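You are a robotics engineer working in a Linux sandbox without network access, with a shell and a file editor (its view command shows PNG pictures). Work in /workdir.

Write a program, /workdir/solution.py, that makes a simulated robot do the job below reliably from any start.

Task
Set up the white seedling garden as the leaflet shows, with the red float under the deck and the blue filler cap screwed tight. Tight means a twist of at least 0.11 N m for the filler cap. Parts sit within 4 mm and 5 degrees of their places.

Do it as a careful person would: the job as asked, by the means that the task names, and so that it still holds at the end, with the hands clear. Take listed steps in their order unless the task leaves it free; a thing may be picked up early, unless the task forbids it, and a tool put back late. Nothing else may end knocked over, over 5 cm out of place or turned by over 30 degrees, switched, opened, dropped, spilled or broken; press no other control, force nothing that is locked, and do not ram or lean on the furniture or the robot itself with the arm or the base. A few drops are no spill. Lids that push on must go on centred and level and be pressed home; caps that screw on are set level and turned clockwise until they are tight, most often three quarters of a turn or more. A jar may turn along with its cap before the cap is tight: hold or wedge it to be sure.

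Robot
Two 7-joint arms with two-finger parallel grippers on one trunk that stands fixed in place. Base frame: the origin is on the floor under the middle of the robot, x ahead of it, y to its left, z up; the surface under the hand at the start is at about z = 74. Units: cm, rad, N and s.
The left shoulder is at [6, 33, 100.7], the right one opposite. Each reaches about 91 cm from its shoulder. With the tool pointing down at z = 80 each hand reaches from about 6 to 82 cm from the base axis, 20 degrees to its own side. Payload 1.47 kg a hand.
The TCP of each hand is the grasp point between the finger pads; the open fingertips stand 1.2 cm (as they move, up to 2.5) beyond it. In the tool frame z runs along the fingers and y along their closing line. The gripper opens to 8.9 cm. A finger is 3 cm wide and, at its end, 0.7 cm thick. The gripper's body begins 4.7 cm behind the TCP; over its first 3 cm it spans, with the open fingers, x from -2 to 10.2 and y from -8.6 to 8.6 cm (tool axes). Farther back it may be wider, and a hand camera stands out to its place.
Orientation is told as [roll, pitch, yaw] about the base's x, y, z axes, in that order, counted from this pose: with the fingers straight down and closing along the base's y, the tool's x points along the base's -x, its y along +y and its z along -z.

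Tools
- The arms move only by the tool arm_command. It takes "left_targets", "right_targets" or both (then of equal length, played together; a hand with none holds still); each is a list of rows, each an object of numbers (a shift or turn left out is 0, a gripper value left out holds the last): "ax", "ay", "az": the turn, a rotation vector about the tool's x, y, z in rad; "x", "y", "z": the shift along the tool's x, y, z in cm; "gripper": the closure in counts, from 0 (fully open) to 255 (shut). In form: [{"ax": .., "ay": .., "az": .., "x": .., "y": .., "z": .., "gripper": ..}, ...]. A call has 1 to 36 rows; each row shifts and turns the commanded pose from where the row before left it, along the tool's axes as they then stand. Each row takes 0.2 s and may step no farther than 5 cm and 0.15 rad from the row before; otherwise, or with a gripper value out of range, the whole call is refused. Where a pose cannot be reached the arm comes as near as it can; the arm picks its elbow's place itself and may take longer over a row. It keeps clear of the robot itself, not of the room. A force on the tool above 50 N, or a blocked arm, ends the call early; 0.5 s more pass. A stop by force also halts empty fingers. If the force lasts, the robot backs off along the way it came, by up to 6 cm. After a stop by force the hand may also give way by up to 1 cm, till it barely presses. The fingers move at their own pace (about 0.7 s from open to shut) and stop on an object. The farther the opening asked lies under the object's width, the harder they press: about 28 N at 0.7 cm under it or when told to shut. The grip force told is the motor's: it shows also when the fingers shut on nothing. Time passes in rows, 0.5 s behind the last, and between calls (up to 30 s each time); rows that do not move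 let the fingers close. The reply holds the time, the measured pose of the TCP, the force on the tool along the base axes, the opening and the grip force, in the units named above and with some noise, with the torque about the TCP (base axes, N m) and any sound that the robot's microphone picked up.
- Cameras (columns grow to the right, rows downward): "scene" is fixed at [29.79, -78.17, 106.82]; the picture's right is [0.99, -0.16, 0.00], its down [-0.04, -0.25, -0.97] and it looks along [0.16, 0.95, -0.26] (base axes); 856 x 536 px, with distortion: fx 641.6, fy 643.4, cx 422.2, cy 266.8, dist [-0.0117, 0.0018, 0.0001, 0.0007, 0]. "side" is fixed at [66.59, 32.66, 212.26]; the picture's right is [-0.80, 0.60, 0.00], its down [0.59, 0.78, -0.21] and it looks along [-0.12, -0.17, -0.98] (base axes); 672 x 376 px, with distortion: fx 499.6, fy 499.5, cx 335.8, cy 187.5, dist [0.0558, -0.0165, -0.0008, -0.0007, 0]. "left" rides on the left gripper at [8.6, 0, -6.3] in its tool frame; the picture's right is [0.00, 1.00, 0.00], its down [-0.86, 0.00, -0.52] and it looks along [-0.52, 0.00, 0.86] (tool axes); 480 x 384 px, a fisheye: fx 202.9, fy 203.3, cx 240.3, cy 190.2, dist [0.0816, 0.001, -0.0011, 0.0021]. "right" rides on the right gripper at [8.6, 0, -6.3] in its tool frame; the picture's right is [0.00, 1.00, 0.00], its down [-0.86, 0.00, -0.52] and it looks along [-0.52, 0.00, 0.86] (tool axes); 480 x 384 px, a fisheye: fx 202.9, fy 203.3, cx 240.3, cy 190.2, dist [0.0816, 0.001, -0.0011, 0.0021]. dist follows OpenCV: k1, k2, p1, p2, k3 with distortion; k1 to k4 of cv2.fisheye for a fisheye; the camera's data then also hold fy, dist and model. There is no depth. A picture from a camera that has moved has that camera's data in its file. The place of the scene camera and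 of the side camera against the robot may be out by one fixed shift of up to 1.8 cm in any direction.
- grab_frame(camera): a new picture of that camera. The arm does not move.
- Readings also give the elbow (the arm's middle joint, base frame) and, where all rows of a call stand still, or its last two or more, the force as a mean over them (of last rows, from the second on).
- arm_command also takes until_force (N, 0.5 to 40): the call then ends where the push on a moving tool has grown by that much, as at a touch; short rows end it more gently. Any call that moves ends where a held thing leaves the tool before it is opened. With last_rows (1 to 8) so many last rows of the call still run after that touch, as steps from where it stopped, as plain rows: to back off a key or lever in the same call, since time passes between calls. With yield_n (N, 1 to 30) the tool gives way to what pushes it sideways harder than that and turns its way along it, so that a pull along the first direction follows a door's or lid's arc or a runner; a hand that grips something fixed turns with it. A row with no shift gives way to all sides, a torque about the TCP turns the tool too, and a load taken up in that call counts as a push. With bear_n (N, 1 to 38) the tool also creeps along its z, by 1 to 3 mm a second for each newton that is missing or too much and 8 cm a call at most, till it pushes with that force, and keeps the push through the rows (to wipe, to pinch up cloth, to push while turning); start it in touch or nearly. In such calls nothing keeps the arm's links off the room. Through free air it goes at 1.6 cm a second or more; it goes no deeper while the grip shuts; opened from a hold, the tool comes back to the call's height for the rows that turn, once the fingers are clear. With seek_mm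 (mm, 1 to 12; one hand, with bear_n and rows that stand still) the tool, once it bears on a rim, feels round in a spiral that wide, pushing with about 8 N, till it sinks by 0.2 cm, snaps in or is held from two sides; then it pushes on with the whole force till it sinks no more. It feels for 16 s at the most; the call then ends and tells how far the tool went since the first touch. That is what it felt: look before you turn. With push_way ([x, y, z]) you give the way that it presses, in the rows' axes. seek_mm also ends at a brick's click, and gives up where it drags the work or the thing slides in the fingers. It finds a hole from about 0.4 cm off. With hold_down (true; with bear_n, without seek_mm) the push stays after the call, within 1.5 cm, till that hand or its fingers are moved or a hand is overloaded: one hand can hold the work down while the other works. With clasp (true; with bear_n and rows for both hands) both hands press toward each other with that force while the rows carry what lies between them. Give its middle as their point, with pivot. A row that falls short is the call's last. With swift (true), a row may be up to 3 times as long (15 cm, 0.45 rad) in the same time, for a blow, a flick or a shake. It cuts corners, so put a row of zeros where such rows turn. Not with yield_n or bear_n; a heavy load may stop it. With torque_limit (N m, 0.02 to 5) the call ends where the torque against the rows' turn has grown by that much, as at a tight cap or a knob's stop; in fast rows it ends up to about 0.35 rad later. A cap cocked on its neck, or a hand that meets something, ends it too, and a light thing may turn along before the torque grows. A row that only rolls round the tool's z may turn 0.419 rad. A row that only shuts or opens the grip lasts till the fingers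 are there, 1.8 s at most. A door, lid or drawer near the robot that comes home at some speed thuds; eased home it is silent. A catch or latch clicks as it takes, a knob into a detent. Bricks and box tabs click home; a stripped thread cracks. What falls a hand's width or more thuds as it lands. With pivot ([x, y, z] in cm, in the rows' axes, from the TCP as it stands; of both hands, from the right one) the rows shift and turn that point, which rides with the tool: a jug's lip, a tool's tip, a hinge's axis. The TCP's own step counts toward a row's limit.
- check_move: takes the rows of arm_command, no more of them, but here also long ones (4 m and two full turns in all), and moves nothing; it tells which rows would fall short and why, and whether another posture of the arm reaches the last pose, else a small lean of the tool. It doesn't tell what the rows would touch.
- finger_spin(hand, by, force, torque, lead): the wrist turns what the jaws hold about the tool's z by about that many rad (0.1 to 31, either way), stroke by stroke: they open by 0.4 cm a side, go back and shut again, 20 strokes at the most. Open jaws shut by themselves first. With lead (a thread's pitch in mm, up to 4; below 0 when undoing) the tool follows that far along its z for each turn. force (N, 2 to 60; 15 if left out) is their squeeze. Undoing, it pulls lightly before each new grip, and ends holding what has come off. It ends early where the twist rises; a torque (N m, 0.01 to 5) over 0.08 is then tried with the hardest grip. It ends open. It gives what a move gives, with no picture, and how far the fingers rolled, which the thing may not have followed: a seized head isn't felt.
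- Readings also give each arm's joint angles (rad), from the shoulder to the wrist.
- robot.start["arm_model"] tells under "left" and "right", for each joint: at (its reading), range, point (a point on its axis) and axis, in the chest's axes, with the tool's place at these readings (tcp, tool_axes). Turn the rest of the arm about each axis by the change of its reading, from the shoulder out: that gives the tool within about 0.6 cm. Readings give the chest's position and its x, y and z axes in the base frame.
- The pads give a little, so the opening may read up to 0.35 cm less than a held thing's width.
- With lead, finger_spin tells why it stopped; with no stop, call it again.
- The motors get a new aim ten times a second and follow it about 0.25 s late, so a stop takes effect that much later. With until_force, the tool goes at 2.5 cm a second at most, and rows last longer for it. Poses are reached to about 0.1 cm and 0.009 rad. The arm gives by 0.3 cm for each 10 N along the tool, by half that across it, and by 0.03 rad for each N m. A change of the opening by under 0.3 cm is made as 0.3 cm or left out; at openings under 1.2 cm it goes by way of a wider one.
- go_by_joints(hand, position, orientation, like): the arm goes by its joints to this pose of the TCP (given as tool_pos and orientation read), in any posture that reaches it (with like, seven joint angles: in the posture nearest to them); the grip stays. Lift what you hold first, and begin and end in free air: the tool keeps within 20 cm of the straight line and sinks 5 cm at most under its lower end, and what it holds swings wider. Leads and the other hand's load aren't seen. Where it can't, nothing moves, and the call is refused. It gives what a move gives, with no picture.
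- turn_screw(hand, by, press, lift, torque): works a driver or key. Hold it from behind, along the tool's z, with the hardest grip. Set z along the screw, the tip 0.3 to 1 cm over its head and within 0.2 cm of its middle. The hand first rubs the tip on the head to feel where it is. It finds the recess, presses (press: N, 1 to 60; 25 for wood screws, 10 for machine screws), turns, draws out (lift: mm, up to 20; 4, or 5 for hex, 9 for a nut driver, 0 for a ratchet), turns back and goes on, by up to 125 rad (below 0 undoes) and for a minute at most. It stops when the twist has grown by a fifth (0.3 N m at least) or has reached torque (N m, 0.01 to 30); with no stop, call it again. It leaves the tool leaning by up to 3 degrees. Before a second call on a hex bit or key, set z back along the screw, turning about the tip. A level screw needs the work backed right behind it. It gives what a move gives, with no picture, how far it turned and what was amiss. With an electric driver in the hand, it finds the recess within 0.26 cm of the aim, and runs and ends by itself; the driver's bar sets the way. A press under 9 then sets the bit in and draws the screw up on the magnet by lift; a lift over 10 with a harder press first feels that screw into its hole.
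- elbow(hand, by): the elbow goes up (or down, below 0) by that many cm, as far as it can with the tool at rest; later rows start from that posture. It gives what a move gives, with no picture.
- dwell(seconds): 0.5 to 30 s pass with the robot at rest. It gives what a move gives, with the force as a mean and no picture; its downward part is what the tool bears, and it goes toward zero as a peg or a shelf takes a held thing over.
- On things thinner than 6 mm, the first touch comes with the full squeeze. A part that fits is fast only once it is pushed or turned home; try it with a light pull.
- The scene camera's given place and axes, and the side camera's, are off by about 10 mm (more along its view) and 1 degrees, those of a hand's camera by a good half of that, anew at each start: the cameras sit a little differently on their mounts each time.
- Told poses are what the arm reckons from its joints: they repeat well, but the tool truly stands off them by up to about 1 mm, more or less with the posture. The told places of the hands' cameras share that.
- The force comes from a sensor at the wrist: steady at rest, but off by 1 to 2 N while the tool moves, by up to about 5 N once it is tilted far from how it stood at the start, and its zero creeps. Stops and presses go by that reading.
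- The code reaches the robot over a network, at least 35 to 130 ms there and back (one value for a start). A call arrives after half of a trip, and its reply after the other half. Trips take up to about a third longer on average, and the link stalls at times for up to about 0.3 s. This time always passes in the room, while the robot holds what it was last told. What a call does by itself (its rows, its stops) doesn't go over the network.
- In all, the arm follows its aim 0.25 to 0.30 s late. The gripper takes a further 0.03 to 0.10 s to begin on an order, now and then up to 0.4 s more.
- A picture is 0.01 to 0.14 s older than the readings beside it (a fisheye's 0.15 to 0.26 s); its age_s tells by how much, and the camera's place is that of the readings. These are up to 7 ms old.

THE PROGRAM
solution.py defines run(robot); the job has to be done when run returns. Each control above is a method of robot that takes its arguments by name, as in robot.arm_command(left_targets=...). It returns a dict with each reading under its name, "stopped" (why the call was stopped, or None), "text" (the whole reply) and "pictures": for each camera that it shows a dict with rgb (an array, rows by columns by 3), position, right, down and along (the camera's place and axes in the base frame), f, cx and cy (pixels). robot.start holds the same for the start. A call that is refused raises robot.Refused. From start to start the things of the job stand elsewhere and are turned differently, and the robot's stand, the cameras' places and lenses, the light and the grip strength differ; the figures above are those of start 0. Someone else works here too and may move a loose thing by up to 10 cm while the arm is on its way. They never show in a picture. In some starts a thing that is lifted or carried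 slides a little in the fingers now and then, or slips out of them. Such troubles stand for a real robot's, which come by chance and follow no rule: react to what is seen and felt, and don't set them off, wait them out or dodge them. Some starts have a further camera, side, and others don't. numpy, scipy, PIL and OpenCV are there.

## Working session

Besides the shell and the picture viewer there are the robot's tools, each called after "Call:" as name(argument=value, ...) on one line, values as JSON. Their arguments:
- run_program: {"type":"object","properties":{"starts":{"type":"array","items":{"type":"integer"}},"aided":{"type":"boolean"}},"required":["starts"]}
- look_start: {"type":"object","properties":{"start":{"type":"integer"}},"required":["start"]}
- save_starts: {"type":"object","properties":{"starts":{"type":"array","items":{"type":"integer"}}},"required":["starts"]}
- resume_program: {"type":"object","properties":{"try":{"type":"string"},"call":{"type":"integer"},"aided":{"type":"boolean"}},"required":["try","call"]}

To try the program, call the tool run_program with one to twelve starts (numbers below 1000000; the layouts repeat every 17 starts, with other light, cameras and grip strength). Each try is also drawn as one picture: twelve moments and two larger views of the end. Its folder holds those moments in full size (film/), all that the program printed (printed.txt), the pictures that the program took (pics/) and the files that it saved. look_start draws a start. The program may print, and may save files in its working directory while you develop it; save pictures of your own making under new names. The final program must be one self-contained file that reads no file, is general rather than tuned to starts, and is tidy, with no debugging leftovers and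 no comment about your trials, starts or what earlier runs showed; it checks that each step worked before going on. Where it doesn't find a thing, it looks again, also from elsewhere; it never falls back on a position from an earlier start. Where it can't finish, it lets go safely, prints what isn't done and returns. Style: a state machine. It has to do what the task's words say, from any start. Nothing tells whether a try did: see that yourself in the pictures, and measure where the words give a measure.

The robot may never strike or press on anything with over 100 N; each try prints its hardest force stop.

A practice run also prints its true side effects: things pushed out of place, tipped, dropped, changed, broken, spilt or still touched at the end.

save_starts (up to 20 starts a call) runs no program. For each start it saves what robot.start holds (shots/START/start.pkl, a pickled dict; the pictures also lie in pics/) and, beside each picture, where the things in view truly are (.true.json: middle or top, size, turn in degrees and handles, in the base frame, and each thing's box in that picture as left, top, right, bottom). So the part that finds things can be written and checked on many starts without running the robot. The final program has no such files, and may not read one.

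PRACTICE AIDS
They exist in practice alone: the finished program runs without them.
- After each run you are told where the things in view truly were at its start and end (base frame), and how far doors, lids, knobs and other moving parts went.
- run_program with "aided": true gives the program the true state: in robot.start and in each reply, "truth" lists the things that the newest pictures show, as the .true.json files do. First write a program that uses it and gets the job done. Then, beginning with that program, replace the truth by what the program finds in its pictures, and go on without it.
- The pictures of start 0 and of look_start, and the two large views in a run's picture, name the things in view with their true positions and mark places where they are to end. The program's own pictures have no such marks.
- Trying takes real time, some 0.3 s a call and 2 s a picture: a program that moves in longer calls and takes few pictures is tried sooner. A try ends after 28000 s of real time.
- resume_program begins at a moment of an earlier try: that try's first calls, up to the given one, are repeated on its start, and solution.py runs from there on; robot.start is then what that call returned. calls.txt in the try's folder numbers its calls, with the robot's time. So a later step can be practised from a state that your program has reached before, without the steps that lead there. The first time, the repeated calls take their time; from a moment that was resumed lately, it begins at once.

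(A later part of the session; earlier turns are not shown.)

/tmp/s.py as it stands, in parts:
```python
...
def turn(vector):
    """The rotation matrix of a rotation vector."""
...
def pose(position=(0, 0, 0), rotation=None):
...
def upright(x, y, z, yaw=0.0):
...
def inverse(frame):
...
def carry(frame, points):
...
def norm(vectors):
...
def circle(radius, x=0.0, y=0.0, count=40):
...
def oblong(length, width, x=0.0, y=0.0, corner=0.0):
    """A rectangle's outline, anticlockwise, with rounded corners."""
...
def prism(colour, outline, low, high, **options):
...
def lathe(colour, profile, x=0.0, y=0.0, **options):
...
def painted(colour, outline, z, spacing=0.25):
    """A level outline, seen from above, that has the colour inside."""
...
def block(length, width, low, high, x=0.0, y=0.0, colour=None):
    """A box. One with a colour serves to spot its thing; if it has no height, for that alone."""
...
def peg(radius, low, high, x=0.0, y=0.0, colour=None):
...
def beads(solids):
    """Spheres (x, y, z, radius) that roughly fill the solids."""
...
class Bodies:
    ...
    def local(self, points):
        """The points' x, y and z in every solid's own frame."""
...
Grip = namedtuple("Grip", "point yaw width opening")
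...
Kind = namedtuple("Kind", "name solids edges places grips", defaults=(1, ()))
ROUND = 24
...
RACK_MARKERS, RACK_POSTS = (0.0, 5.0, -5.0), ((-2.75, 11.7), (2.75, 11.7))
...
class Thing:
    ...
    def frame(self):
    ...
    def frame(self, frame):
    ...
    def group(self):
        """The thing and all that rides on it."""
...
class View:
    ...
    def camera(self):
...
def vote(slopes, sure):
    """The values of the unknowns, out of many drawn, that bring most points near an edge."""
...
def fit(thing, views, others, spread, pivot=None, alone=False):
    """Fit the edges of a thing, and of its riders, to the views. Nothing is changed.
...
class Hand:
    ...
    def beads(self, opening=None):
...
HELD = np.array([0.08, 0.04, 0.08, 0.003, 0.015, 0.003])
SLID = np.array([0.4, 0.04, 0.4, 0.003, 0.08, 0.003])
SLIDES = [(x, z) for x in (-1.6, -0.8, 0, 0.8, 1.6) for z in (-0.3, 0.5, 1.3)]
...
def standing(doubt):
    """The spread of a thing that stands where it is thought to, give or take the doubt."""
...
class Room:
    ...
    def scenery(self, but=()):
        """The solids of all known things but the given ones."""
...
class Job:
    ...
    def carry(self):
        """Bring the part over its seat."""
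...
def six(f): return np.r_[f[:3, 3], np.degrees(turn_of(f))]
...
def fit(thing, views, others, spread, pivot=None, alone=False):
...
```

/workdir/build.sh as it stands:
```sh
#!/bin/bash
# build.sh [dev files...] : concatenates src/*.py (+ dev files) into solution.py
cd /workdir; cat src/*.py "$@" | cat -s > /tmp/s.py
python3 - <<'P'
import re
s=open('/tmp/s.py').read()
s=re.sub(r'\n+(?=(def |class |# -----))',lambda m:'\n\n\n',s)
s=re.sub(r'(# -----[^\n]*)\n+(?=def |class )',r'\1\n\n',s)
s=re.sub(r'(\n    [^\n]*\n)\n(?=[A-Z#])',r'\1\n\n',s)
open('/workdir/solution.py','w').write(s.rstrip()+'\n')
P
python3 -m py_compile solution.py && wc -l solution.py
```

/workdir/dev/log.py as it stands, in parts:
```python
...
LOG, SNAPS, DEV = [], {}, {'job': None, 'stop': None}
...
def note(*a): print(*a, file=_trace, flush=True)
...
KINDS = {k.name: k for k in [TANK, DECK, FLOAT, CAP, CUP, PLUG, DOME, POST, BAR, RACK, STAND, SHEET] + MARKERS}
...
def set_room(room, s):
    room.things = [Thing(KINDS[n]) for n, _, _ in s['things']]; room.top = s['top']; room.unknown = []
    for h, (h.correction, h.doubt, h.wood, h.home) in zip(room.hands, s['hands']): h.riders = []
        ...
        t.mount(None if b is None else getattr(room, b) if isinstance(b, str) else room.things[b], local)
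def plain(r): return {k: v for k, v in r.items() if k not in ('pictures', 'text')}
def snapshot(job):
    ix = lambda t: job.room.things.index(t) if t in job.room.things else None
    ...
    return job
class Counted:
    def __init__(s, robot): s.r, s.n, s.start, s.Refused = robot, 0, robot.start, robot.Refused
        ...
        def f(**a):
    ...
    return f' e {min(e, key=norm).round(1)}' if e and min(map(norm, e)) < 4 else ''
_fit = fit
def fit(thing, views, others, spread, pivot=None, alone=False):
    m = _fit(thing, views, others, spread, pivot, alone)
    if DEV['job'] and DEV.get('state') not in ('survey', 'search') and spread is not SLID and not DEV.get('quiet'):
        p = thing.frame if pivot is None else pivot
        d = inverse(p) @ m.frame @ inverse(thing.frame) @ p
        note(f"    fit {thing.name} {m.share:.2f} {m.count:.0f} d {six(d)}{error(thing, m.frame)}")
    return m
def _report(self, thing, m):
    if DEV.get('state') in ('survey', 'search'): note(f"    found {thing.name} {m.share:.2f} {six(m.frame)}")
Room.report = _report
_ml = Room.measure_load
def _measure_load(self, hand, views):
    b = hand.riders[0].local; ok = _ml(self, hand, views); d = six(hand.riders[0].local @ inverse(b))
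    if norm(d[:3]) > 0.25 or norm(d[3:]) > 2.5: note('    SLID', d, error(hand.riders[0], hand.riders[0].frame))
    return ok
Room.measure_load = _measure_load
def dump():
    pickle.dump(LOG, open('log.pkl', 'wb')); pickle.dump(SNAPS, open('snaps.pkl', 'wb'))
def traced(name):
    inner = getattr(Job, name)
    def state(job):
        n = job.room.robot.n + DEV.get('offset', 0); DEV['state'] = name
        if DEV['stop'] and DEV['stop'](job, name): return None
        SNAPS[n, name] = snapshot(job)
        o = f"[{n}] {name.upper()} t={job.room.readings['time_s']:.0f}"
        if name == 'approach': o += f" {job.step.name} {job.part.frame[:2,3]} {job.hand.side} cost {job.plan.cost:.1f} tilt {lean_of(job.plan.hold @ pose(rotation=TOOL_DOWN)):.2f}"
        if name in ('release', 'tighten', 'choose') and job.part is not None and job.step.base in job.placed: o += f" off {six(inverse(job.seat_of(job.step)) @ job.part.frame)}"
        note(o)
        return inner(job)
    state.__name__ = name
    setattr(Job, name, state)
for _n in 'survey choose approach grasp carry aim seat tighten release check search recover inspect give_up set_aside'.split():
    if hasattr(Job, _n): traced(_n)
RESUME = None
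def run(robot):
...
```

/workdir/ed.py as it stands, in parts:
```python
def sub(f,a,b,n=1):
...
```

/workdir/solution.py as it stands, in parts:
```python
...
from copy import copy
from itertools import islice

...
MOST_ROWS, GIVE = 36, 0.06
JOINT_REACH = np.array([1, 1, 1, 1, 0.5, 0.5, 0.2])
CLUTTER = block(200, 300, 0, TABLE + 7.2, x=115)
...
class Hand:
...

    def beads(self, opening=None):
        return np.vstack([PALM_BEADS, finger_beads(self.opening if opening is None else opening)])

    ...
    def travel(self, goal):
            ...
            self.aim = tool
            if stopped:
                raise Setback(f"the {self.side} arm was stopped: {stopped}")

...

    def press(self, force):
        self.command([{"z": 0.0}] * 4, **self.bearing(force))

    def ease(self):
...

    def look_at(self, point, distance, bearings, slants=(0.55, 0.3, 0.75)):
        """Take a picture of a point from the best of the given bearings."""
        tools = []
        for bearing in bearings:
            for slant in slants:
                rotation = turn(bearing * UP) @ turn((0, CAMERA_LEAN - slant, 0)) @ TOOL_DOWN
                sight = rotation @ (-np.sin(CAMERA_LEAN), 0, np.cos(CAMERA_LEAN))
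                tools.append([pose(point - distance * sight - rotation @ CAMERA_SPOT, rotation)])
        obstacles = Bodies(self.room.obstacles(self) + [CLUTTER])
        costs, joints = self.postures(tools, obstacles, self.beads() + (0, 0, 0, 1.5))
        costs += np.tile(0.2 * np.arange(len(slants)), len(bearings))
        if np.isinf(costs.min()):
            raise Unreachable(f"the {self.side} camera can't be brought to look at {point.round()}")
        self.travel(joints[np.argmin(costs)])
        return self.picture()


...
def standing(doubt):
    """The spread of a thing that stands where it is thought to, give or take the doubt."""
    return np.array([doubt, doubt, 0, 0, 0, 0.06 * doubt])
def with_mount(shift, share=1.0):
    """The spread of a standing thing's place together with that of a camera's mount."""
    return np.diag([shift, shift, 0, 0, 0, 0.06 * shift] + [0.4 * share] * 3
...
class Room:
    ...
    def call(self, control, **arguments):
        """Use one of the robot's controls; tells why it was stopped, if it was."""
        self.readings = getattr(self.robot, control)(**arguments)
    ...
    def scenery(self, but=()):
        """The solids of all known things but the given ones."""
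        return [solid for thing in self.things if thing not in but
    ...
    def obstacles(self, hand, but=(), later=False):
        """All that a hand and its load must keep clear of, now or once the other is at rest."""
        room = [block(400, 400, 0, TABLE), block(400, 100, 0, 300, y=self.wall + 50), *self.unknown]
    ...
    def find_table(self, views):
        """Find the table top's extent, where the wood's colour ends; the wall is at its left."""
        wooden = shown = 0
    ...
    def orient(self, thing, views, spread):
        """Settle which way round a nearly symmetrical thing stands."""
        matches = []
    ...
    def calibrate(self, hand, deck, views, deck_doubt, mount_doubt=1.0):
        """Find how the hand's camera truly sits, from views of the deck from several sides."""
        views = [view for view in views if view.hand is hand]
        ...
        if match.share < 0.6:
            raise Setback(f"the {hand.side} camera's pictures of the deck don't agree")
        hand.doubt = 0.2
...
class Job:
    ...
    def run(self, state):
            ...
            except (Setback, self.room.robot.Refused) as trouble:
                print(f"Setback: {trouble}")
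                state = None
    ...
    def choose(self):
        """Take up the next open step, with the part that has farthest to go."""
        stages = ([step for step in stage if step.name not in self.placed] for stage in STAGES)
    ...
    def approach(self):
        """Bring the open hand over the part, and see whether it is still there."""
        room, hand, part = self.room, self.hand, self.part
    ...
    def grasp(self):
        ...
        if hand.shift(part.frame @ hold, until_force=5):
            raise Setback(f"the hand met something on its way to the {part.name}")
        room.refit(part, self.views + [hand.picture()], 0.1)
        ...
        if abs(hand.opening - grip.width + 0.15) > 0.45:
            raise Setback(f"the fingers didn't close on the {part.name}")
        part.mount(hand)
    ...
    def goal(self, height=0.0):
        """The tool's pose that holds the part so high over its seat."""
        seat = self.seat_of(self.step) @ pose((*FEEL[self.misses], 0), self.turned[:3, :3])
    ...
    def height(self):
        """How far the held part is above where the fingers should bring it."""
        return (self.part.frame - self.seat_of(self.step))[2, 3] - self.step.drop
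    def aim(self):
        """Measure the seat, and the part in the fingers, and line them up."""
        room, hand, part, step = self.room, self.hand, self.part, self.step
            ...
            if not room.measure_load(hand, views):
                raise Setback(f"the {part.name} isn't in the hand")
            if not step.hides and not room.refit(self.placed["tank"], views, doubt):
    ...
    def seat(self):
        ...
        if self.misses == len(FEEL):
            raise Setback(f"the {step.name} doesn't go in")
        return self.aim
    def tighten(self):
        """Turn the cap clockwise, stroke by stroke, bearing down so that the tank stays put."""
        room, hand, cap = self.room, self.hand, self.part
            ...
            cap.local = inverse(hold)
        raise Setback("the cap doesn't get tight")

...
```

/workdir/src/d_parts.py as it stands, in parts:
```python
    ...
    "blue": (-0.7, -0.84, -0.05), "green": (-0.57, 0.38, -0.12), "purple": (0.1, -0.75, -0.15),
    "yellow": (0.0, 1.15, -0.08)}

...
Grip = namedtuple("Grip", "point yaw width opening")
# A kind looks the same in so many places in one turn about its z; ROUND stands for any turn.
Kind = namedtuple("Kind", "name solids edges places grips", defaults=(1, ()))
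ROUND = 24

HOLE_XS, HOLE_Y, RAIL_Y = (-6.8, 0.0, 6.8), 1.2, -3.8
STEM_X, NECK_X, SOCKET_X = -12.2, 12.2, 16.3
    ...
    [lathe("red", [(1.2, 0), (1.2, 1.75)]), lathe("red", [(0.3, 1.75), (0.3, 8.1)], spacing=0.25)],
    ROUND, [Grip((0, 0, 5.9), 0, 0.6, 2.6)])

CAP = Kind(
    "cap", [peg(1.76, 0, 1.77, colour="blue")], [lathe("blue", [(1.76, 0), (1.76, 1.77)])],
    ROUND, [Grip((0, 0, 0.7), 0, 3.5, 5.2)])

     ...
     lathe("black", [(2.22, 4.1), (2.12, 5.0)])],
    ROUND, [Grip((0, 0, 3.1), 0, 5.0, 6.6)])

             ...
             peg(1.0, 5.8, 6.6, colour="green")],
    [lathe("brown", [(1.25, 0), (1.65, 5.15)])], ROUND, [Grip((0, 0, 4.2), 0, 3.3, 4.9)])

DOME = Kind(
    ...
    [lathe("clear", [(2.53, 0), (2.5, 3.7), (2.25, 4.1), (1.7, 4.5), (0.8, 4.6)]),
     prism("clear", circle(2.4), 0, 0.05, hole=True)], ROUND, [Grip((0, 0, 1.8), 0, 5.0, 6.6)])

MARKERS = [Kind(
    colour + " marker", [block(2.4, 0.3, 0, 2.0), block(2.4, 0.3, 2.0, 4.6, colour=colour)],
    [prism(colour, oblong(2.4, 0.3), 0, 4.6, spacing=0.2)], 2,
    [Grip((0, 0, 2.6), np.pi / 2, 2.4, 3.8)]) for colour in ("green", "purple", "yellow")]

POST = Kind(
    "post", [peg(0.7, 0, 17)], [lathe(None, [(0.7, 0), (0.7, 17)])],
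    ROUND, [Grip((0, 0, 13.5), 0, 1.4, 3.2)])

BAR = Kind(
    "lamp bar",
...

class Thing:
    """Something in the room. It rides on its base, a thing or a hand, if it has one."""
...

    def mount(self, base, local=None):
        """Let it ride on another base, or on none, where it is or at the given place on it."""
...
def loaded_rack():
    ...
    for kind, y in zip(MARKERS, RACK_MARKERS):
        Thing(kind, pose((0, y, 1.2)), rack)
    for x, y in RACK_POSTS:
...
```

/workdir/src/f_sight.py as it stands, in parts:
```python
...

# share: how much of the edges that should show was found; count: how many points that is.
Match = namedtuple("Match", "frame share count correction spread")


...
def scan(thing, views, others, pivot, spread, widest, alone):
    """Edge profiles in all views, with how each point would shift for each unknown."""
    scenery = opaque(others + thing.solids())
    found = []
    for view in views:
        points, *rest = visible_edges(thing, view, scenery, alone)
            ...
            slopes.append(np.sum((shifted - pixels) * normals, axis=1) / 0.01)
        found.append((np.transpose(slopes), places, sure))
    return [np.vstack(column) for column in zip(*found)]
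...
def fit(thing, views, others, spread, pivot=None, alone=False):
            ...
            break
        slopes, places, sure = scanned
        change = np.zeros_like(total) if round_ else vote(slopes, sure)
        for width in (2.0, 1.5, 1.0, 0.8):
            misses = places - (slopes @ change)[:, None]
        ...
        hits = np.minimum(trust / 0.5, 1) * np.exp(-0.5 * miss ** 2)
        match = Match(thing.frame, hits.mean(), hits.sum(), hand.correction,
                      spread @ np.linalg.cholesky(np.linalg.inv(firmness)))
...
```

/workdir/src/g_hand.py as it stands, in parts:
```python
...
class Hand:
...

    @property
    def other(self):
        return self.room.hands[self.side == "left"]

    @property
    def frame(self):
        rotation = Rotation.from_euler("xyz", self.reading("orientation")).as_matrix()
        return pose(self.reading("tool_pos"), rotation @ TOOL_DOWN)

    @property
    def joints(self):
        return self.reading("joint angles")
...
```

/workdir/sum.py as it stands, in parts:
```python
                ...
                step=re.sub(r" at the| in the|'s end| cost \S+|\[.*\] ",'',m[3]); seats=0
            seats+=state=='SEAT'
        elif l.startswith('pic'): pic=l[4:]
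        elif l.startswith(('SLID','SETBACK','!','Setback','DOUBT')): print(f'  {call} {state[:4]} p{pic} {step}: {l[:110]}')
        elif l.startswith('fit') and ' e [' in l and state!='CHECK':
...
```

View /workdir/v/a.png

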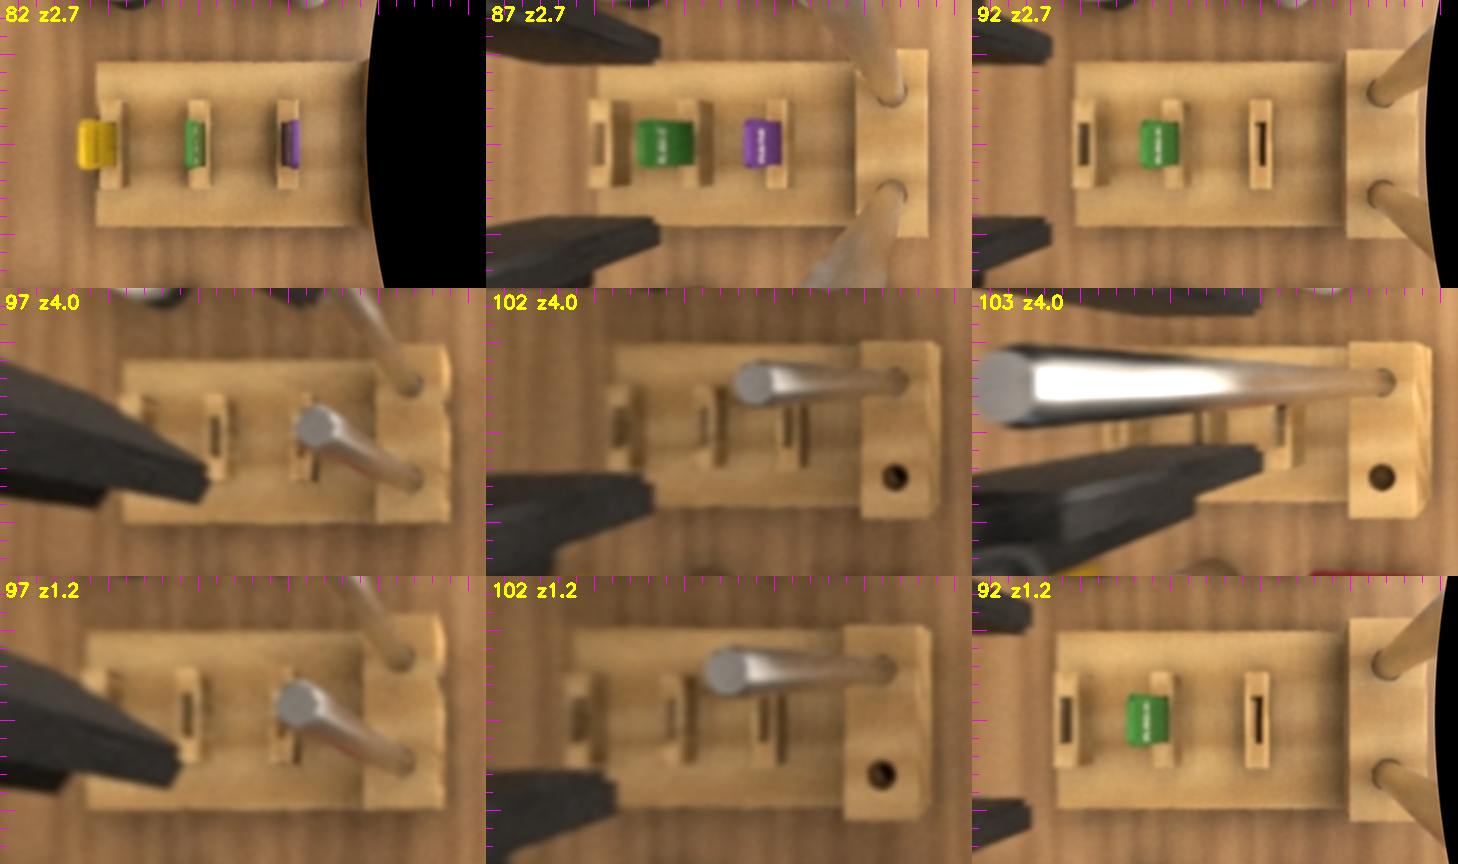

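```bash
cd /workdir && cat > u2.py <<'E'
from shapefit import *
import re
cases=[];groups=[];pc=[];pg=[];dc=[];dg=[]
for g,s in enumerate((63,64,66,68,70)):
    L,S,room=load(f'020_start{s}'); T=open(f'runs/020_start{s}/trace.txt').read()
    pics=[int(x) for x in re.findall(r'pic (\d+)\n\s+fit rack',T)]
    v=at(L,room,pics[0]+1); f=near(room,v,'rack').frame
    for i in pics[::2]:
        v=freeze(at(L,room,i)); r=near(room,v,'rack'); r.frame=f
        cases.append((v,f,room.scenery([r]))); groups.append(g)
    for i in pics[6:8]:
        v=freeze(at(L,room,i)); r=near(room,v,'rack'); r.frame=f; p=near(room,v,'post')
        pc.append((v,p.frame,room.scenery([p]))); pg.append(g)
def mk(x):
    bw,y0,bz,w,d,yc,z,hl,hw,hz,px,py=x
    return Kind('rack',[block(bw,yc-y0,0,bz,y=(y0+yc)/2),block(w,d,0,z,y=yc)]+[block(hl,hw,bz,hz,y=y) for y in RACK_MARKERS],
      [painted(None,oblong(bw,yc-y0,0,(y0+yc)/2),bz,.4),painted(None,oblong(w,d,0,yc),z)]+[painted(None,oblong(hl,hw,0,y),hz) for y in RACK_MARKERS]+[painted('brown',circle(.72,s*px,py,16),z) for s in (-1,1)])
optimise(mk,[9.6,-6.7,1.2,10,4,11.7,4.1,4.6,1.2,2.7,2.75,11.7],cases,groups)
optimise(lambda x:Kind('post',[peg(x[0],0,x[1])],[lathe(None,[(x[0],0),(x[0],x[1])])],ROUND),[.7,17],pc,pg)
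E
time python3 u2.py
```

```text
before [0.33 0.24 0.39 0.38 0.29 0.27 0.28 0.39 0.39 0.34 0.31 0.24 0.38 0.44 0.33 0.32 0.24 0.31 0.35 0.23 0.21 0.27 0.35 0.18 0.18]
after [0.61 0.55 0.67 0.49 0.48 0.47 0.58 0.5  0.52 0.51 0.52 0.54 0.63 0.54 0.5  0.64 0.51 0.63 0.5  0.44 0.58 0.62 0.59 0.31 0.36] [ 9.87 -6.43  1.1   9.9   3.93 11.67  3.77  4.67  1.25  2.4   2.62 11.7 ] [ 0.03  0.    0.   -0.05 -0.03  0.05  0.    0.03  0.13  0.03]
before [0.25 0.19 0.44 0.23 0.29 0.15 0.45 0.39 0.19 0.17]
after [0.53 0.52 0.48 0.47 0.49 0.55 0.49 0.42 0.43 0.53] [ 0.67 16.97] [-0.15 -0.05 -0.15 -0.03 -0.12  0.1  -0.08  0.05  0.03  0.15]
real	0m35.680s
user	0m35.334s
sys	0m0.453s
```

```bash
cd /workdir && python3 - <<'E'
from ed import *
between('d','# The rack\'s y runs','# A leaflet leans','''# The rack's y runs from its markers to its posts.
RACK_MARKERS, RACK_POSTS = (0.0, 5.0, -5.0), ((-2.62, 11.7), (2.62, 11.7))
RACK = Kind(
    "rack",
    [block(9.9, 18, 0, 1.1, y=2.55), block(9.9, 3.9, 0, 3.8, y=11.7)]
    + [block(4.7, 1.25, 1.1, 2.4, y=y) for y in RACK_MARKERS],
    [painted(None, oblong(9.9, 18, y=2.55), 1.1), painted(None, oblong(9.9, 3.9, y=11.7), 3.8)]
    + [painted(None, oblong(4.7, 1.25, y=y), 2.4) for y in RACK_MARKERS]
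    + [painted("brown", circle(0.72, x, y, 16), 3.8) for x, y in RACK_POSTS])

''')
E
cat > u3.py <<'E'
from shapefit import *
import re
for s in range(63,71):
    L,S,room=load(f'020_start{s}'); T=open(f'runs/020_start{s}/trace.txt').read()
    o=[]
    for i in [int(x) for x in re.findall(r'pic (\d+)\n\s+fit rack',T)][6:]:
        v=at(L,room,i); r=near(room,v,'rack'); m=fit(r,[v],room.scenery(r.group()),standing(.5),pivot=pose(r.frame[:3,3])); o.append(f'{i}:{m.share:.2f} {six(inverse(r.frame)@m.frame)[[0,1,5]]}')
    print(s,'rack',*o)
    for i,name in re.findall(r'AIM.*\n\s+pic (\d+)\n\s+fit (deck|lamp bar)',T):
        v=at(L,room,int(i)); h=v.hand; p,=h.riders; o=[]
        for sp in (HELD,[.08,.05,.12,.012,.03,.006]):
            m=fit(p,[v],[],np.array(sp),pivot=h.frame); o.append(f'{m.share:.2f} {m.count:.0f} {six(inverse(h.frame)@m.frame@inverse(p.local))}')
        print('   ',name,i,*o)
E
time python3 u3.py
```

```text
63 rack 97:0.69 [ 0.15 -0.18  0.04] 98:0.74 [0.11 0.01 0.18] 102:0.71 [ 0.06  0.22 -0.21] 103:0.69 [-0.    0.04  0.01]
    deck 25 0.47 82 [ 0.02 -0.06 -0.11  0.09  0.83  0.03] 0.46 82 [ 0.01 -0.1  -0.04  0.33  0.6  -0.14]
    lamp bar 111 0.22 32 [ 0.04 -0.06  0.15  0.01 -1.01 -0.1 ] 0.25 36 [ 0.03 -0.04  0.22  0.04 -0.6  -0.2 ]
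64 rack 100:0.70 [0.   0.06 0.37] 101:0.58 [-0.12  0.19 -0.92] 105:0.72 [-0.29  0.19 -1.12]
    deck 25 0.61 127 [-0.1   0.    0.21  0.29  3.07 -0.27] 0.72 156 [-0.14  0.07  0.18  1.06  3.45 -0.42]
65 rack
    deck 25 0.38 73 [-0.02  0.05  0.1  -0.16  1.53  0.05] 0.66 130 [-0.02 -0.03  0.33 -2.54 -0.31  0.05]
66 rack 134:0.68 [-0.06 -0.04  0.47] 135:0.60 [-0.18  0.09 -0.91] 139:0.72 [-0.31  0.14 -1.56]
    deck 25 0.70 124 [ 0.02  0.    0.   -0.09 -0.33 -0.01] 0.70 125 [ 0.02 -0.02 -0.02 -0.33 -0.34 -0.01]
67 rack 106:0.70 [-0.05  0.02  0.08] 107:0.59 [-0.04  0.04 -0.18] 111:0.74 [-0.09  0.03 -0.58] 112:0.70 [-0.15  0.02 -0.65]
    deck 25 0.60 137 [ 0.03  0.04 -0.01 -0.19 -0.21  0.09] 0.61 136 [ 0.04  0.03 -0.05 -0.52 -0.16  0.08]
    lamp bar 120 0.81 74 [-0.    0.05  0.07 -0.03 -0.27  0.11] 0.81 74 [-0.    0.05  0.07 -0.27 -0.24  0.12]
68 rack 97:0.65 [-0.01  0.16 -0.14] 98:0.60 [ 0.02  0.18 -0.46] 102:0.67 [-0.2   0.21 -1.05] 103:0.68 [-0.2   0.08 -0.92]
    deck 25 0.78 148 [-0.15  0.12  0.02 -0.11 -0.19  0.14] 0.78 148 [-0.15  0.1   0.05 -0.32 -0.23  0.13]
    lamp bar 111 0.98 74 [-0.   -0.05  0.07  0.03 -0.25 -0.1 ] 0.98 75 [-0.   -0.04  0.08  0.25 -0.23 -0.11]
69 rack 99:0.67 [-0.    0.01  0.01] 100:0.62 [-0.16  0.08 -0.99] 104:0.70 [-0.35  0.1  -1.91] 105:0.70 [-0.44 -0.1  -1.87]
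    deck 25 0.69 142 [ 0.02 -0.1   0.04  0.02 -0.31 -0.05] 0.70 143 [ 0.02 -0.11  0.04 -0.05 -0.31 -0.04]
    lamp bar 113 0.66 54 [-0.01 -0.08  0.26  0.06 -1.18  0.06] 0.76 67 [ 0.   -0.09  0.42  0.75 -0.2   0.27]
70 rack 106:0.62 [-0.26  0.08 -0.21] 107:0.59 [-0.63  0.12 -3.37] 111:0.73 [-0.69  0.18 -3.27] 112:0.66 [-0.64 -0.07 -3.09]
    deck 25 0.61 117 [-0.02 -0.02 -0.02  0.01 -0.25  0.42] 0.63 123 [-0.06 -0.04  0.   -0.   -0.18  0.58]
    lamp bar 120 0.79 66 [-0.    0.01  0.07 -0.01 -0.16  0.33] 0.80 67 [-0.   -0.    0.1  -0.02  0.03  0.42]
real	0m3.202s
user	0m5.101s
sys	0m0.386s
```

```bash
cd /workdir && cp -r src src_020 && python3 - <<'E'
from ed import *
# ---- parts
sub('d','''    "yellow": (0.0, 1.15, -0.08)}''','''    "yellow": (0.0, 1.15, -0.08), "steel": (-0.2, -0.22, 0.0)}''')
sub('d','''# A kind looks the same in so many places in one turn about its z; ROUND stands for any turn.
Kind = namedtuple("Kind", "name solids edges places grips", defaults=(1, ()))
ROUND = 24
''','''# A kind looks the same in so many places in one turn about its z; ROUND stands for any turn.
# It can rest on a floor when turned about its y by any of its leans.
Kind = namedtuple("Kind", "name solids edges places grips leans", defaults=(1, (), (0,)))
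ROUND, LYING, INVERTED = 24, np.pi / 2, np.pi
''')
sub('d','''[Grip((0, 0, 5.9), 0, 0.6, 2.6)])''','''[Grip((0, 0, 5.9), 0, 0.6, 2.6)], (0, LYING, 1.71))''')
sub('d','''    "cap", [peg(1.76, 0, 1.77, colour="blue")], [lathe("blue", [(1.76, 0), (1.76, 1.77)])],
    ROUND, [Grip((0, 0, 0.7), 0, 3.5, 5.2)])''','''    "cap", [peg(1.76, 0, 1.77, colour="blue")], [lathe("blue", [(1.76, 0), (1.76, 1.77)])],
    ROUND, [Grip((0, 0, 0.7), 0, 3.5, 5.2)], (0, LYING, INVERTED))''')
sub('d','''[Grip((0, 0, 3.1), 0, 5.0, 6.6)])''','''[Grip((0, 0, 3.1), 0, 5.0, 6.6)], (0, 1.31, INVERTED))''')
sub('d','''    [lathe("brown", [(1.25, 0), (1.65, 5.15)])], ROUND, [Grip((0, 0, 4.2), 0, 3.3, 4.9)])''','''    [lathe("brown", [(1.25, 0), (1.65, 5.15)])],
    ROUND, [Grip((0, 0, 4.2), 0, 3.3, 4.9)], (0, 1.49, INVERTED))''')
sub('d','''     prism("clear", circle(2.4), 0, 0.05, hole=True)], ROUND, [Grip((0, 0, 1.8), 0, 5.0, 6.6)])''','''     prism("clear", circle(2.4), 0, 0.05, hole=True)],
    ROUND, [Grip((0, 0, 1.8), 0, 5.0, 6.6)], (0, LYING, INVERTED))''')
between('d','MARKERS = [Kind(','BAR = Kind(','''MARKERS = [Kind(
    colour + " marker", [block(0.3, 2.4, 0, 4.6, colour=colour)],
    [prism(colour, oblong(0.3, 2.4), 0, 4.6, spacing=0.2)],
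    2, [Grip((0, 0, 2.6), 0, 2.4, 3.8)], (LYING,)) for colour in ("green", "purple", "yellow")]

POST = Kind(
    "post", [peg(0.7, 0, 17, colour="steel")], [lathe(None, [(0.68, 0), (0.68, 17)])],
    ROUND, [Grip((0, 0, 13.5), 0, 1.4, 3.2)], (LYING,))

''')
sub('d','''        Thing(kind, pose((0, y, 1.2)), rack)''','''        Thing(kind, upright(0, y, 1.2, np.pi / 2), rack)''')
sub('d','''class Thing:''','''def resting(kind, lean, floor):
    """The pose in which a thing of the kind lies on a floor at the given lean."""
    rotation = turn((0, lean, 0))
    heights = [edges.points @ rotation[2] for edges in kind.edges] if lean else [[0]]
    return pose((0, 0, floor - min(map(min, heights))), rotation)


class Thing:''')
sub('d','''    def mount(self, base, local=None):''','''    @property
    def middle(self):
        points = beads(self.kind.solids)[:, :3]
        return carry(self.frame, (points.min(axis=0) + points.max(axis=0)) / 2)

    @property
    def floor(self):
        """The height of its lowest edge."""
        return min(carry(self.frame, edges.points)[:, 2].min() for edges in self.kind.edges)

    def mount(self, base, local=None):''')
# ---- sight
sub('f','''# share: how much of the edges that should show was found; count: how many points that is.
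Match = namedtuple("Match", "frame share count correction spread")
''','''
class Match(namedtuple("Match", "frame hits count correction spread")):
    """A fitted pose, at which so many hits were found of a count of points that should show."""

    @property
    def share(self):
        return self.hits / (self.count + 3)

    @property
    def weight(self):
        """What speaks for the pose, less what speaks against it."""
        return self.hits - 0.4 * self.count
''')
sub('f','''        found.append((np.transpose(slopes), places, sure))''','''        blur = np.maximum(1, 13 / norm(points - view.camera[:3, 3]))
        found.append((np.transpose(slopes), places, sure, blur[:, None]))''')
sub('f','''    """Edge profiles in all views, with how each point would shift for each unknown."""''','''    """Edge profiles in all views, with how each point would shift for each unknown.

    Edges close to the camera get a blur above one, as they magnify the shape's own errors.
    """''')
sub('f','''        slopes, places, sure = scanned
        change = np.zeros_like(total) if round_ else vote(slopes, sure)
''','''        slopes, places, sure, blur = scanned
        change = np.zeros_like(total) if round_ else vote(slopes, sure)
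        slopes, places = slopes / blur, places / blur
''')
sub('f','hits.mean(), hits.sum(), hand','hits.sum(), len(hits), hand')
E
sed -i 's/{m.count:.0f}/{m.hits:.0f}/' dev/log.py u3.py; cat > u4.py <<'E'
from shapefit import *
import re
np.set_printoptions(precision=2,suppress=True,linewidth=200)
R={}
for s in range(63,71):
    L,S,room=load(f'020_start{s}'); T=open(f'runs/020_start{s}/trace.txt').read()
    fix=lambda room:[setattr(t,'local',t.local@upright(0,0,0,np.pi/2)) for t in room.things if 'marker' in t.name]
    for i,name in re.findall(r'GRASP.*\n(?:  arm.*\n)*\s+pic (\d+)\n(?:\s+fit rack.*\n)?\s+fit ([a-z ]+) \d',T):
        v=at(L,room,int(i)); fix(room); p=near(room,v,name); m=fit(p,[v],room.scenery([p]),standing(.1),pivot=pose(p.frame[:3,3]),alone=True); R.setdefault('presence '+name.split()[-1],[]).append(m.share)
    for i,name in re.findall(r'CARRY.*\n(?:  go.*\n)*.*AIM.*\n\s+pic (\d+)\n\s+fit ([a-z ]+) \d',T):
        v=at(L,room,int(i)); fix(room); h=v.hand; p,=h.riders; k=fit(p,[v],[],np.array([.08,.06,.15,.015,.03,.006]) if name in('deck','lamp bar') else HELD,pivot=h.frame); b=p.local; a=[]
        for x,z in SLIDES if k.share<.75 else []:
            p.local=pose((x,0,z))@b; a.append(fit(p,[v],[],SLID,pivot=h.frame).share)
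        R.setdefault('held '+name.split()[-1],[]).append(f'{k.share*100:.0f}'+(f'/{max(a)*100:.0f}' if a else ''))
for k,v in R.items(): print(k,*(v if 'held' in k else np.sort(np.round(np.array(v)*100).astype(int))))
E
time python3 u4.py
```

```text
presence float 79 80 85 87 87 87 87 87
presence deck 72 74 75 76 77 79 80 84
presence cap 85 87 88 89 89 90 91
presence cup 67 68 69 70 71 75 76 76 77 77 77 79 79 80 82 82 82 85 86 87
presence plug 64 68 74 78 78 78 78 79 79 79 80 80 81 81 82 82 82 82 83 84 87
presence dome 6 53 54 56 57 58 62 62 63 64 65 67 67 70 70 70 72 72 74 76 79
presence marker 70 70 76 76 77 77 77 78 79 79 79 80 80 80 80 81 82 83 83 84 86
presence post 63 66 67 68 70 71 71 73 73 73 76 76
presence bar 82 84 86 88 91
held float 71/82 80 86 88 86 86 87 88
held deck 47/51 72/66 67/52 73/72 62/62 80 71/71 64/62
held cap 87 85 86 82 85 83 86
held cup 71/75 60/80 69/74 69/72 57/74 66/75 64/68 69/77 69/76 73/75 58/75 60/69 66/70 61/69 68/69 68/72 66/74 78 66/69 63/76
held plug 51/67 54/76 58/78 76 72/81 71/81 63/72 62/83 6/31 60/76 63/77 79 68/82 70/83 63/84 66/78 81 60/76 80 74/85 73/82
held dome 55/67 57/58 61/69 65/71 65/69 54/63 54/62 53/59 59/66 57/62 66/69 59/61 63/65 65/65 59/68 63/72 67/76 60/67 64/68 62/67
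held marker 65/80 81 77 83 65/70 72/76 85 81 77 82 78 76 78 66/69 78 0/25 78 79 79 71/78 78
held post 65/71 55/64 80 79 67/71 79 81 63/66 75 62/80 73/76 79
held bar 23/26 79 95 74/75 78
real	0m19.088s
user	0m23.178s
sys	0m0.518s
```

```bash
cd /workdir && python3 - <<'E'
from ed import *
# ---------------- hand
sub('g','''    def beads(self, opening=None):''','''    @property
    def grips(self):
        """Whether the fingers press on something."""
        return self.opening > 0.15 and self.reading("grip_force") > 5

    def beads(self, opening=None):''')
sub('g','''            if stopped:
                raise Setback(f"the {self.side} arm was stopped: {stopped}")''','''            if stopped or self.riders and not self.grips:
                raise Setback(f"the {self.side} arm was stopped, or lost its load, on its way")''')
sub('g','''    def press(self, force):
        self.command([{"z": 0.0}] * 4, **self.bearing(force))
''','''    def press(self, force, **options):
        self.command([{"z": 0.0}] * 4, **self.bearing(force), **options)
''')
sub('g','''    def look_at(self, point, distance, bearings, slants=(0.55, 0.3, 0.75)):
        """Take a picture of a point from the best of the given bearings."""
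        tools = []
        for bearing in bearings:
            for slant in slants:
                rotation = turn(bearing * UP) @ turn((0, CAMERA_LEAN - slant, 0)) @ TOOL_DOWN
                sight = rotation @ (-np.sin(CAMERA_LEAN), 0, np.cos(CAMERA_LEAN))
                tools.append([pose(point - distance * sight - rotation @ CAMERA_SPOT, rotation)])
        obstacles = Bodies(self.room.obstacles(self) + [CLUTTER])
        costs, joints = self.postures(tools, obstacles, self.beads() + (0, 0, 0, 1.5))
        costs += np.tile(0.2 * np.arange(len(slants)), len(bearings))
        if np.isinf(costs.min()):
            raise Unreachable(f"the {self.side} camera can't be brought to look at {point.round()}")
        self.travel(joints[np.argmin(costs)])
        return self.picture()
''','''    def look_at(self, point, distance, bearing, slant):
        """Take a picture of a point, looking along about this bearing and this far off upright."""
        tools = []
        for heading, lean in product(bearing + np.array([0, -0.3, 0.3]), slant + SLANT_CHOICES):
            rotation = turn(heading * UP) @ turn((0, CAMERA_LEAN - lean, 0)) @ TOOL_DOWN
            sight = rotation @ (-np.sin(CAMERA_LEAN), 0, np.cos(CAMERA_LEAN))
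            tools.append([pose(point - distance * sight - rotation @ CAMERA_SPOT, rotation)])
        obstacles = Bodies(self.room.obstacles(self) + [CLUTTER])
        costs, joints = self.postures(tools, obstacles, self.beads() + (0, 0, 0, 1.5))
        costs += np.tile(0.2 * np.arange(len(SLANT_CHOICES)), 3)
        if np.isinf(costs.min()):
            raise Unreachable(f"the {self.side} camera can't be brought into place")
        self.travel(joints[np.argmin(costs)])
        return self.picture()

    def look_round(self, point, distance, bearings, slant=0.55):
        """Pictures of a point from each of the bearings that the hand can take."""
        views = []
        for bearing in bearings:
            with suppress(Unreachable):
                views.append(self.look_at(np.array(point), distance, bearing, slant))
        return views

    def rest(self):
        """Go out of the other hand's way."""
        y = min(32, self.room.wall - 22) if self.side == "left" else -46
        if norm(self.frame[:3, 3] - (30, y, 114)) > 2:
            tools = [[upright(30, y, 114, yaw) @ pose(rotation=TOOL_DOWN)] for yaw in range(6)]
            costs, joints = self.postures(tools, Bodies(self.room.obstacles(self)), self.beads())
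            self.travel(joints[np.argmin(costs)])
        self.home = self.joints
''')
sub('g','''JOINT_REACH =''','''SLANT_CHOICES = np.array([0, -0.25, 0.2])
JOINT_REACH =''')
sub('a','from itertools import islice','from itertools import islice, product')
E
cat > src/h_room.py <<'E'


# ---------------------------------------------------------------- the room as it is known

WALL_BEHIND_EDGE = 3.0
STANDING = pose((0, 0, TABLE))
FOUND, FAINT = 0.4, 0.3
# How far a part may be off in the fingers: if it has kept its place, if it is long, if it has slid.
HELD = np.array([0.08, 0.04, 0.08, 0.003, 0.015, 0.003])
HELD_LONG = np.array([0.08, 0.06, 0.15, 0.015, 0.03, 0.006])
SLID = np.array([0.5, 0.0, 0.5, 0.0, 0.11, 0.0])
# Room kept free for tall things until they have been found.
UNSURVEYED = [block(200, 300, 0, TABLE + 20, x=125), block(200, 300, 0, TABLE + 28, x=168)]


def standing(doubt):
    """The spread of a thing that stands where it is thought to, give or take the doubt."""
    return np.array([doubt, doubt, 0, 0, 0, 0.06 * doubt])


def loose(kind, doubt):
    """The spread, in its own axes, of a thing that may be off in every way."""
    swing = doubt / max(norm(beads(kind.solids)[:, :3].std(axis=0)), 2) / 2
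    return np.array([doubt, doubt, doubt, swing, swing, swing * (kind.places < ROUND)])


def with_mount(shift, share=1.0):
    """The spread of a standing thing's place together with that of a camera's mount."""
    return np.diag([shift, shift, 0, 0, 0, 0.06 * shift] + [0.4 * share] * 3
                   + [0.01 * share] * 3)[:, [0, 1, 5, 6, 7, 8, 9, 10, 11]]


def fit_from(frames, thing, views, others, spread, pivot=None):
    """The best match of a thing that is fitted from each of the frames. Nothing is changed."""
    believed, matches = thing.frame, []
    for thing.frame in frames:
        about = pose(thing.middle, thing.frame[:3, :3]) if pivot is None else pivot
        matches.append(fit(thing, views, others, spread, about))
    thing.frame = believed
    return max(matches, key=lambda match: match.weight)


class Room:
    """The robot, its latest readings and the things that it has found or misses."""

    def __init__(self, robot):
        self.robot, self.readings = robot, robot.start
        self.left, self.right = self.hands = [Hand(self, side) for side in HANDS]
        self.things, self.missing, self.unknown = [], [], UNSURVEYED
        self.tank = self.top = None
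        views = [View(hand, robot.start["pictures"][hand.side]) for hand in self.hands]
        for view in views:
            tints, shown = view.plan(GRID[50:130:2, 50:240:2], TABLE)
            wooden = shown & (norm(tints[..., :2] - (0.27, 0.38)) < 0.2)
            view.hand.wood = np.median(tints[wooden], axis=0)
        self.first_views = views
        self.find_table(views[:1])

    def call(self, control, **arguments):
        """Use one of the robot's controls; tells why it was stopped, if it was."""
        self.readings = getattr(self.robot, control)(**arguments)
        return self.readings["stopped"]

    def scenery(self, but=()):
        """The solids of all known things but the given ones."""
        return [solid for thing in self.things if thing not in but
                for solid in placed(thing.frame, thing.kind.solids)]

    def obstacles(self, hand, but=(), later=False):
        """All that a hand and its load must keep clear of, now or once the other is at rest."""
        room = [block(400, 400, 0, TABLE), block(400, 100, 0, 300, y=self.wall + 50), *self.unknown]
        for thing in self.missing:
            if thing.riders:
                room += [solid._replace(half=solid.half + (10, 10, 0), radius=solid.radius + 10)
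                         for solid in thing.solids()]
        other = hand.other.solids(hand.other.home if later else hand.other.joints)
        return room + other + self.scenery([*but, *hand.riders])

    def is_free(self, thing, margin):
        """Whether the thing's core keeps so far from all other things."""
        others = Bodies(self.scenery(thing.group()) + [block(1, 1, 0, 1)])
        return others.distance(beads(thing.solids())[:, :3]).min() > margin

    def find_table(self, views):
        """Find the table top's extent, where the wood's colour ends; the wall is at its left."""
        wooden = shown = 0
        for view in views:
            tints, seen = view.plan(GRID, TABLE)
            wooden += seen & (norm(tints[..., :2]) < 0.17) & (tints[..., 2] > -0.2)
            shown += seen
        evidence = wooden - 0.4 * shown
        left = 200 + np.argmax(np.cumsum(evidence[60:120, 200:].sum(axis=0)))
        depth = np.cumsum(evidence[:, left - 40:left - 4].sum(axis=1))
        front, back = np.argmin(depth[:80]), np.argmax(depth)
        self.top = np.array([GRID[[front, back], 0, 0], GRID[0, [0, left], 1]])

    @property
    def wall(self):
        return self.top[1, 1] + WALL_BEHIND_EDGE

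    def floors(self):
        """The heights and areas of the places that a part may lie on: the table and the tank."""
        floors = [(TABLE, self.top + (2, -2))]
        if self.tank in self.things:
            covered = any(rider.kind is DECK for rider in self.tank.riders)
            reach = np.abs(self.tank.frame[:2, :2]) @ (15, 5.5)
            floors.append((TABLE + (LEDGE + PLATE if covered else FLOOR),
                           self.tank.frame[:2, 3:] + np.outer(reach, (-1, 1))))
        return floors

    def look(self, point, distance, bearings=(-1, 0, 1), slant=0.55):
        """Pictures of a point from several sides, by the nearest free hand that can take them."""
        views = []
        for hand in sorted(self.hands, key=lambda hand: norm(hand.frame[:3, 3] - point)):
            if len(views) < 2 and not hand.riders:
                if not hand.other.riders:
                    hand.other.rest()
                ahead = np.arctan2(*(point - hand.arm.shoulder)[1::-1])
                views += hand.look_round(point, distance, ahead + np.array(bearings), slant)
        return views

    # Measuring what is where it should be

    def refit(self, thing, views, doubt):
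        """Measure where a thing is, first with what it stands on; what isn't there is missed."""
        root = thing.root()
        for each, spread in {thing: standing(0.1), root: standing(doubt)}.items().__reversed__():
            others, pivot = self.scenery(each.group()), pose(each.middle)
            match = fit(each, views, others, spread, pivot, alone=each is not root)
            if match.share > FOUND:
                each.frame = match.frame
            if match.share < FOUND or fit(each, views[-1:], others, standing(0.05), pivot).share < FAINT:
                self.miss(each)
                raise Setback(f"the {each.name} isn't where it was")

    def is_seated(self, part, views):
        """Whether the views show the part at its seat rather than anywhere near it."""
        others, pivot = self.scenery(part.group()), pose(part.middle, part.frame[:3, :3])
        seated, best = (fit(part, views, others, loose(part.kind, doubt), pivot, alone=True)
                        for doubt in (0.06, 0.5))
        error = inverse(pivot) @ best.frame @ inverse(part.frame) @ pivot
        close = norm(error[:3, 3]) < 0.35 and norm(turn_of(error)) < 0.08
        return max(seated.share, best.share * close) > max(FOUND, best.share - 0.1)

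    def orient(self, thing, views, spread):
        """Settle which way round a nearly symmetrical thing stands."""
        frames = thing.frame, thing.frame @ upright(0, 0, 0, np.pi)
        thing.frame = fit_from(frames, thing, views, self.scenery([thing]), spread).frame

    def calibrate(self, hand, deck, views, deck_doubt, mount_doubt=1.0):
        """Find how the hand's camera truly sits, from views of the deck from several sides."""
        views = [view for view in views if view.hand is hand]
        spread = with_mount(deck_doubt, mount_doubt)
        for batch in [[view] for view in views] + [views]:
            if batch is views:
                spread = with_mount(0.1, 0.3)
            match = fit(deck, batch, self.scenery([deck]), spread)
            if match.share > 0.6:
                deck.frame, hand.correction, spread = match.frame, match.correction, match.spread
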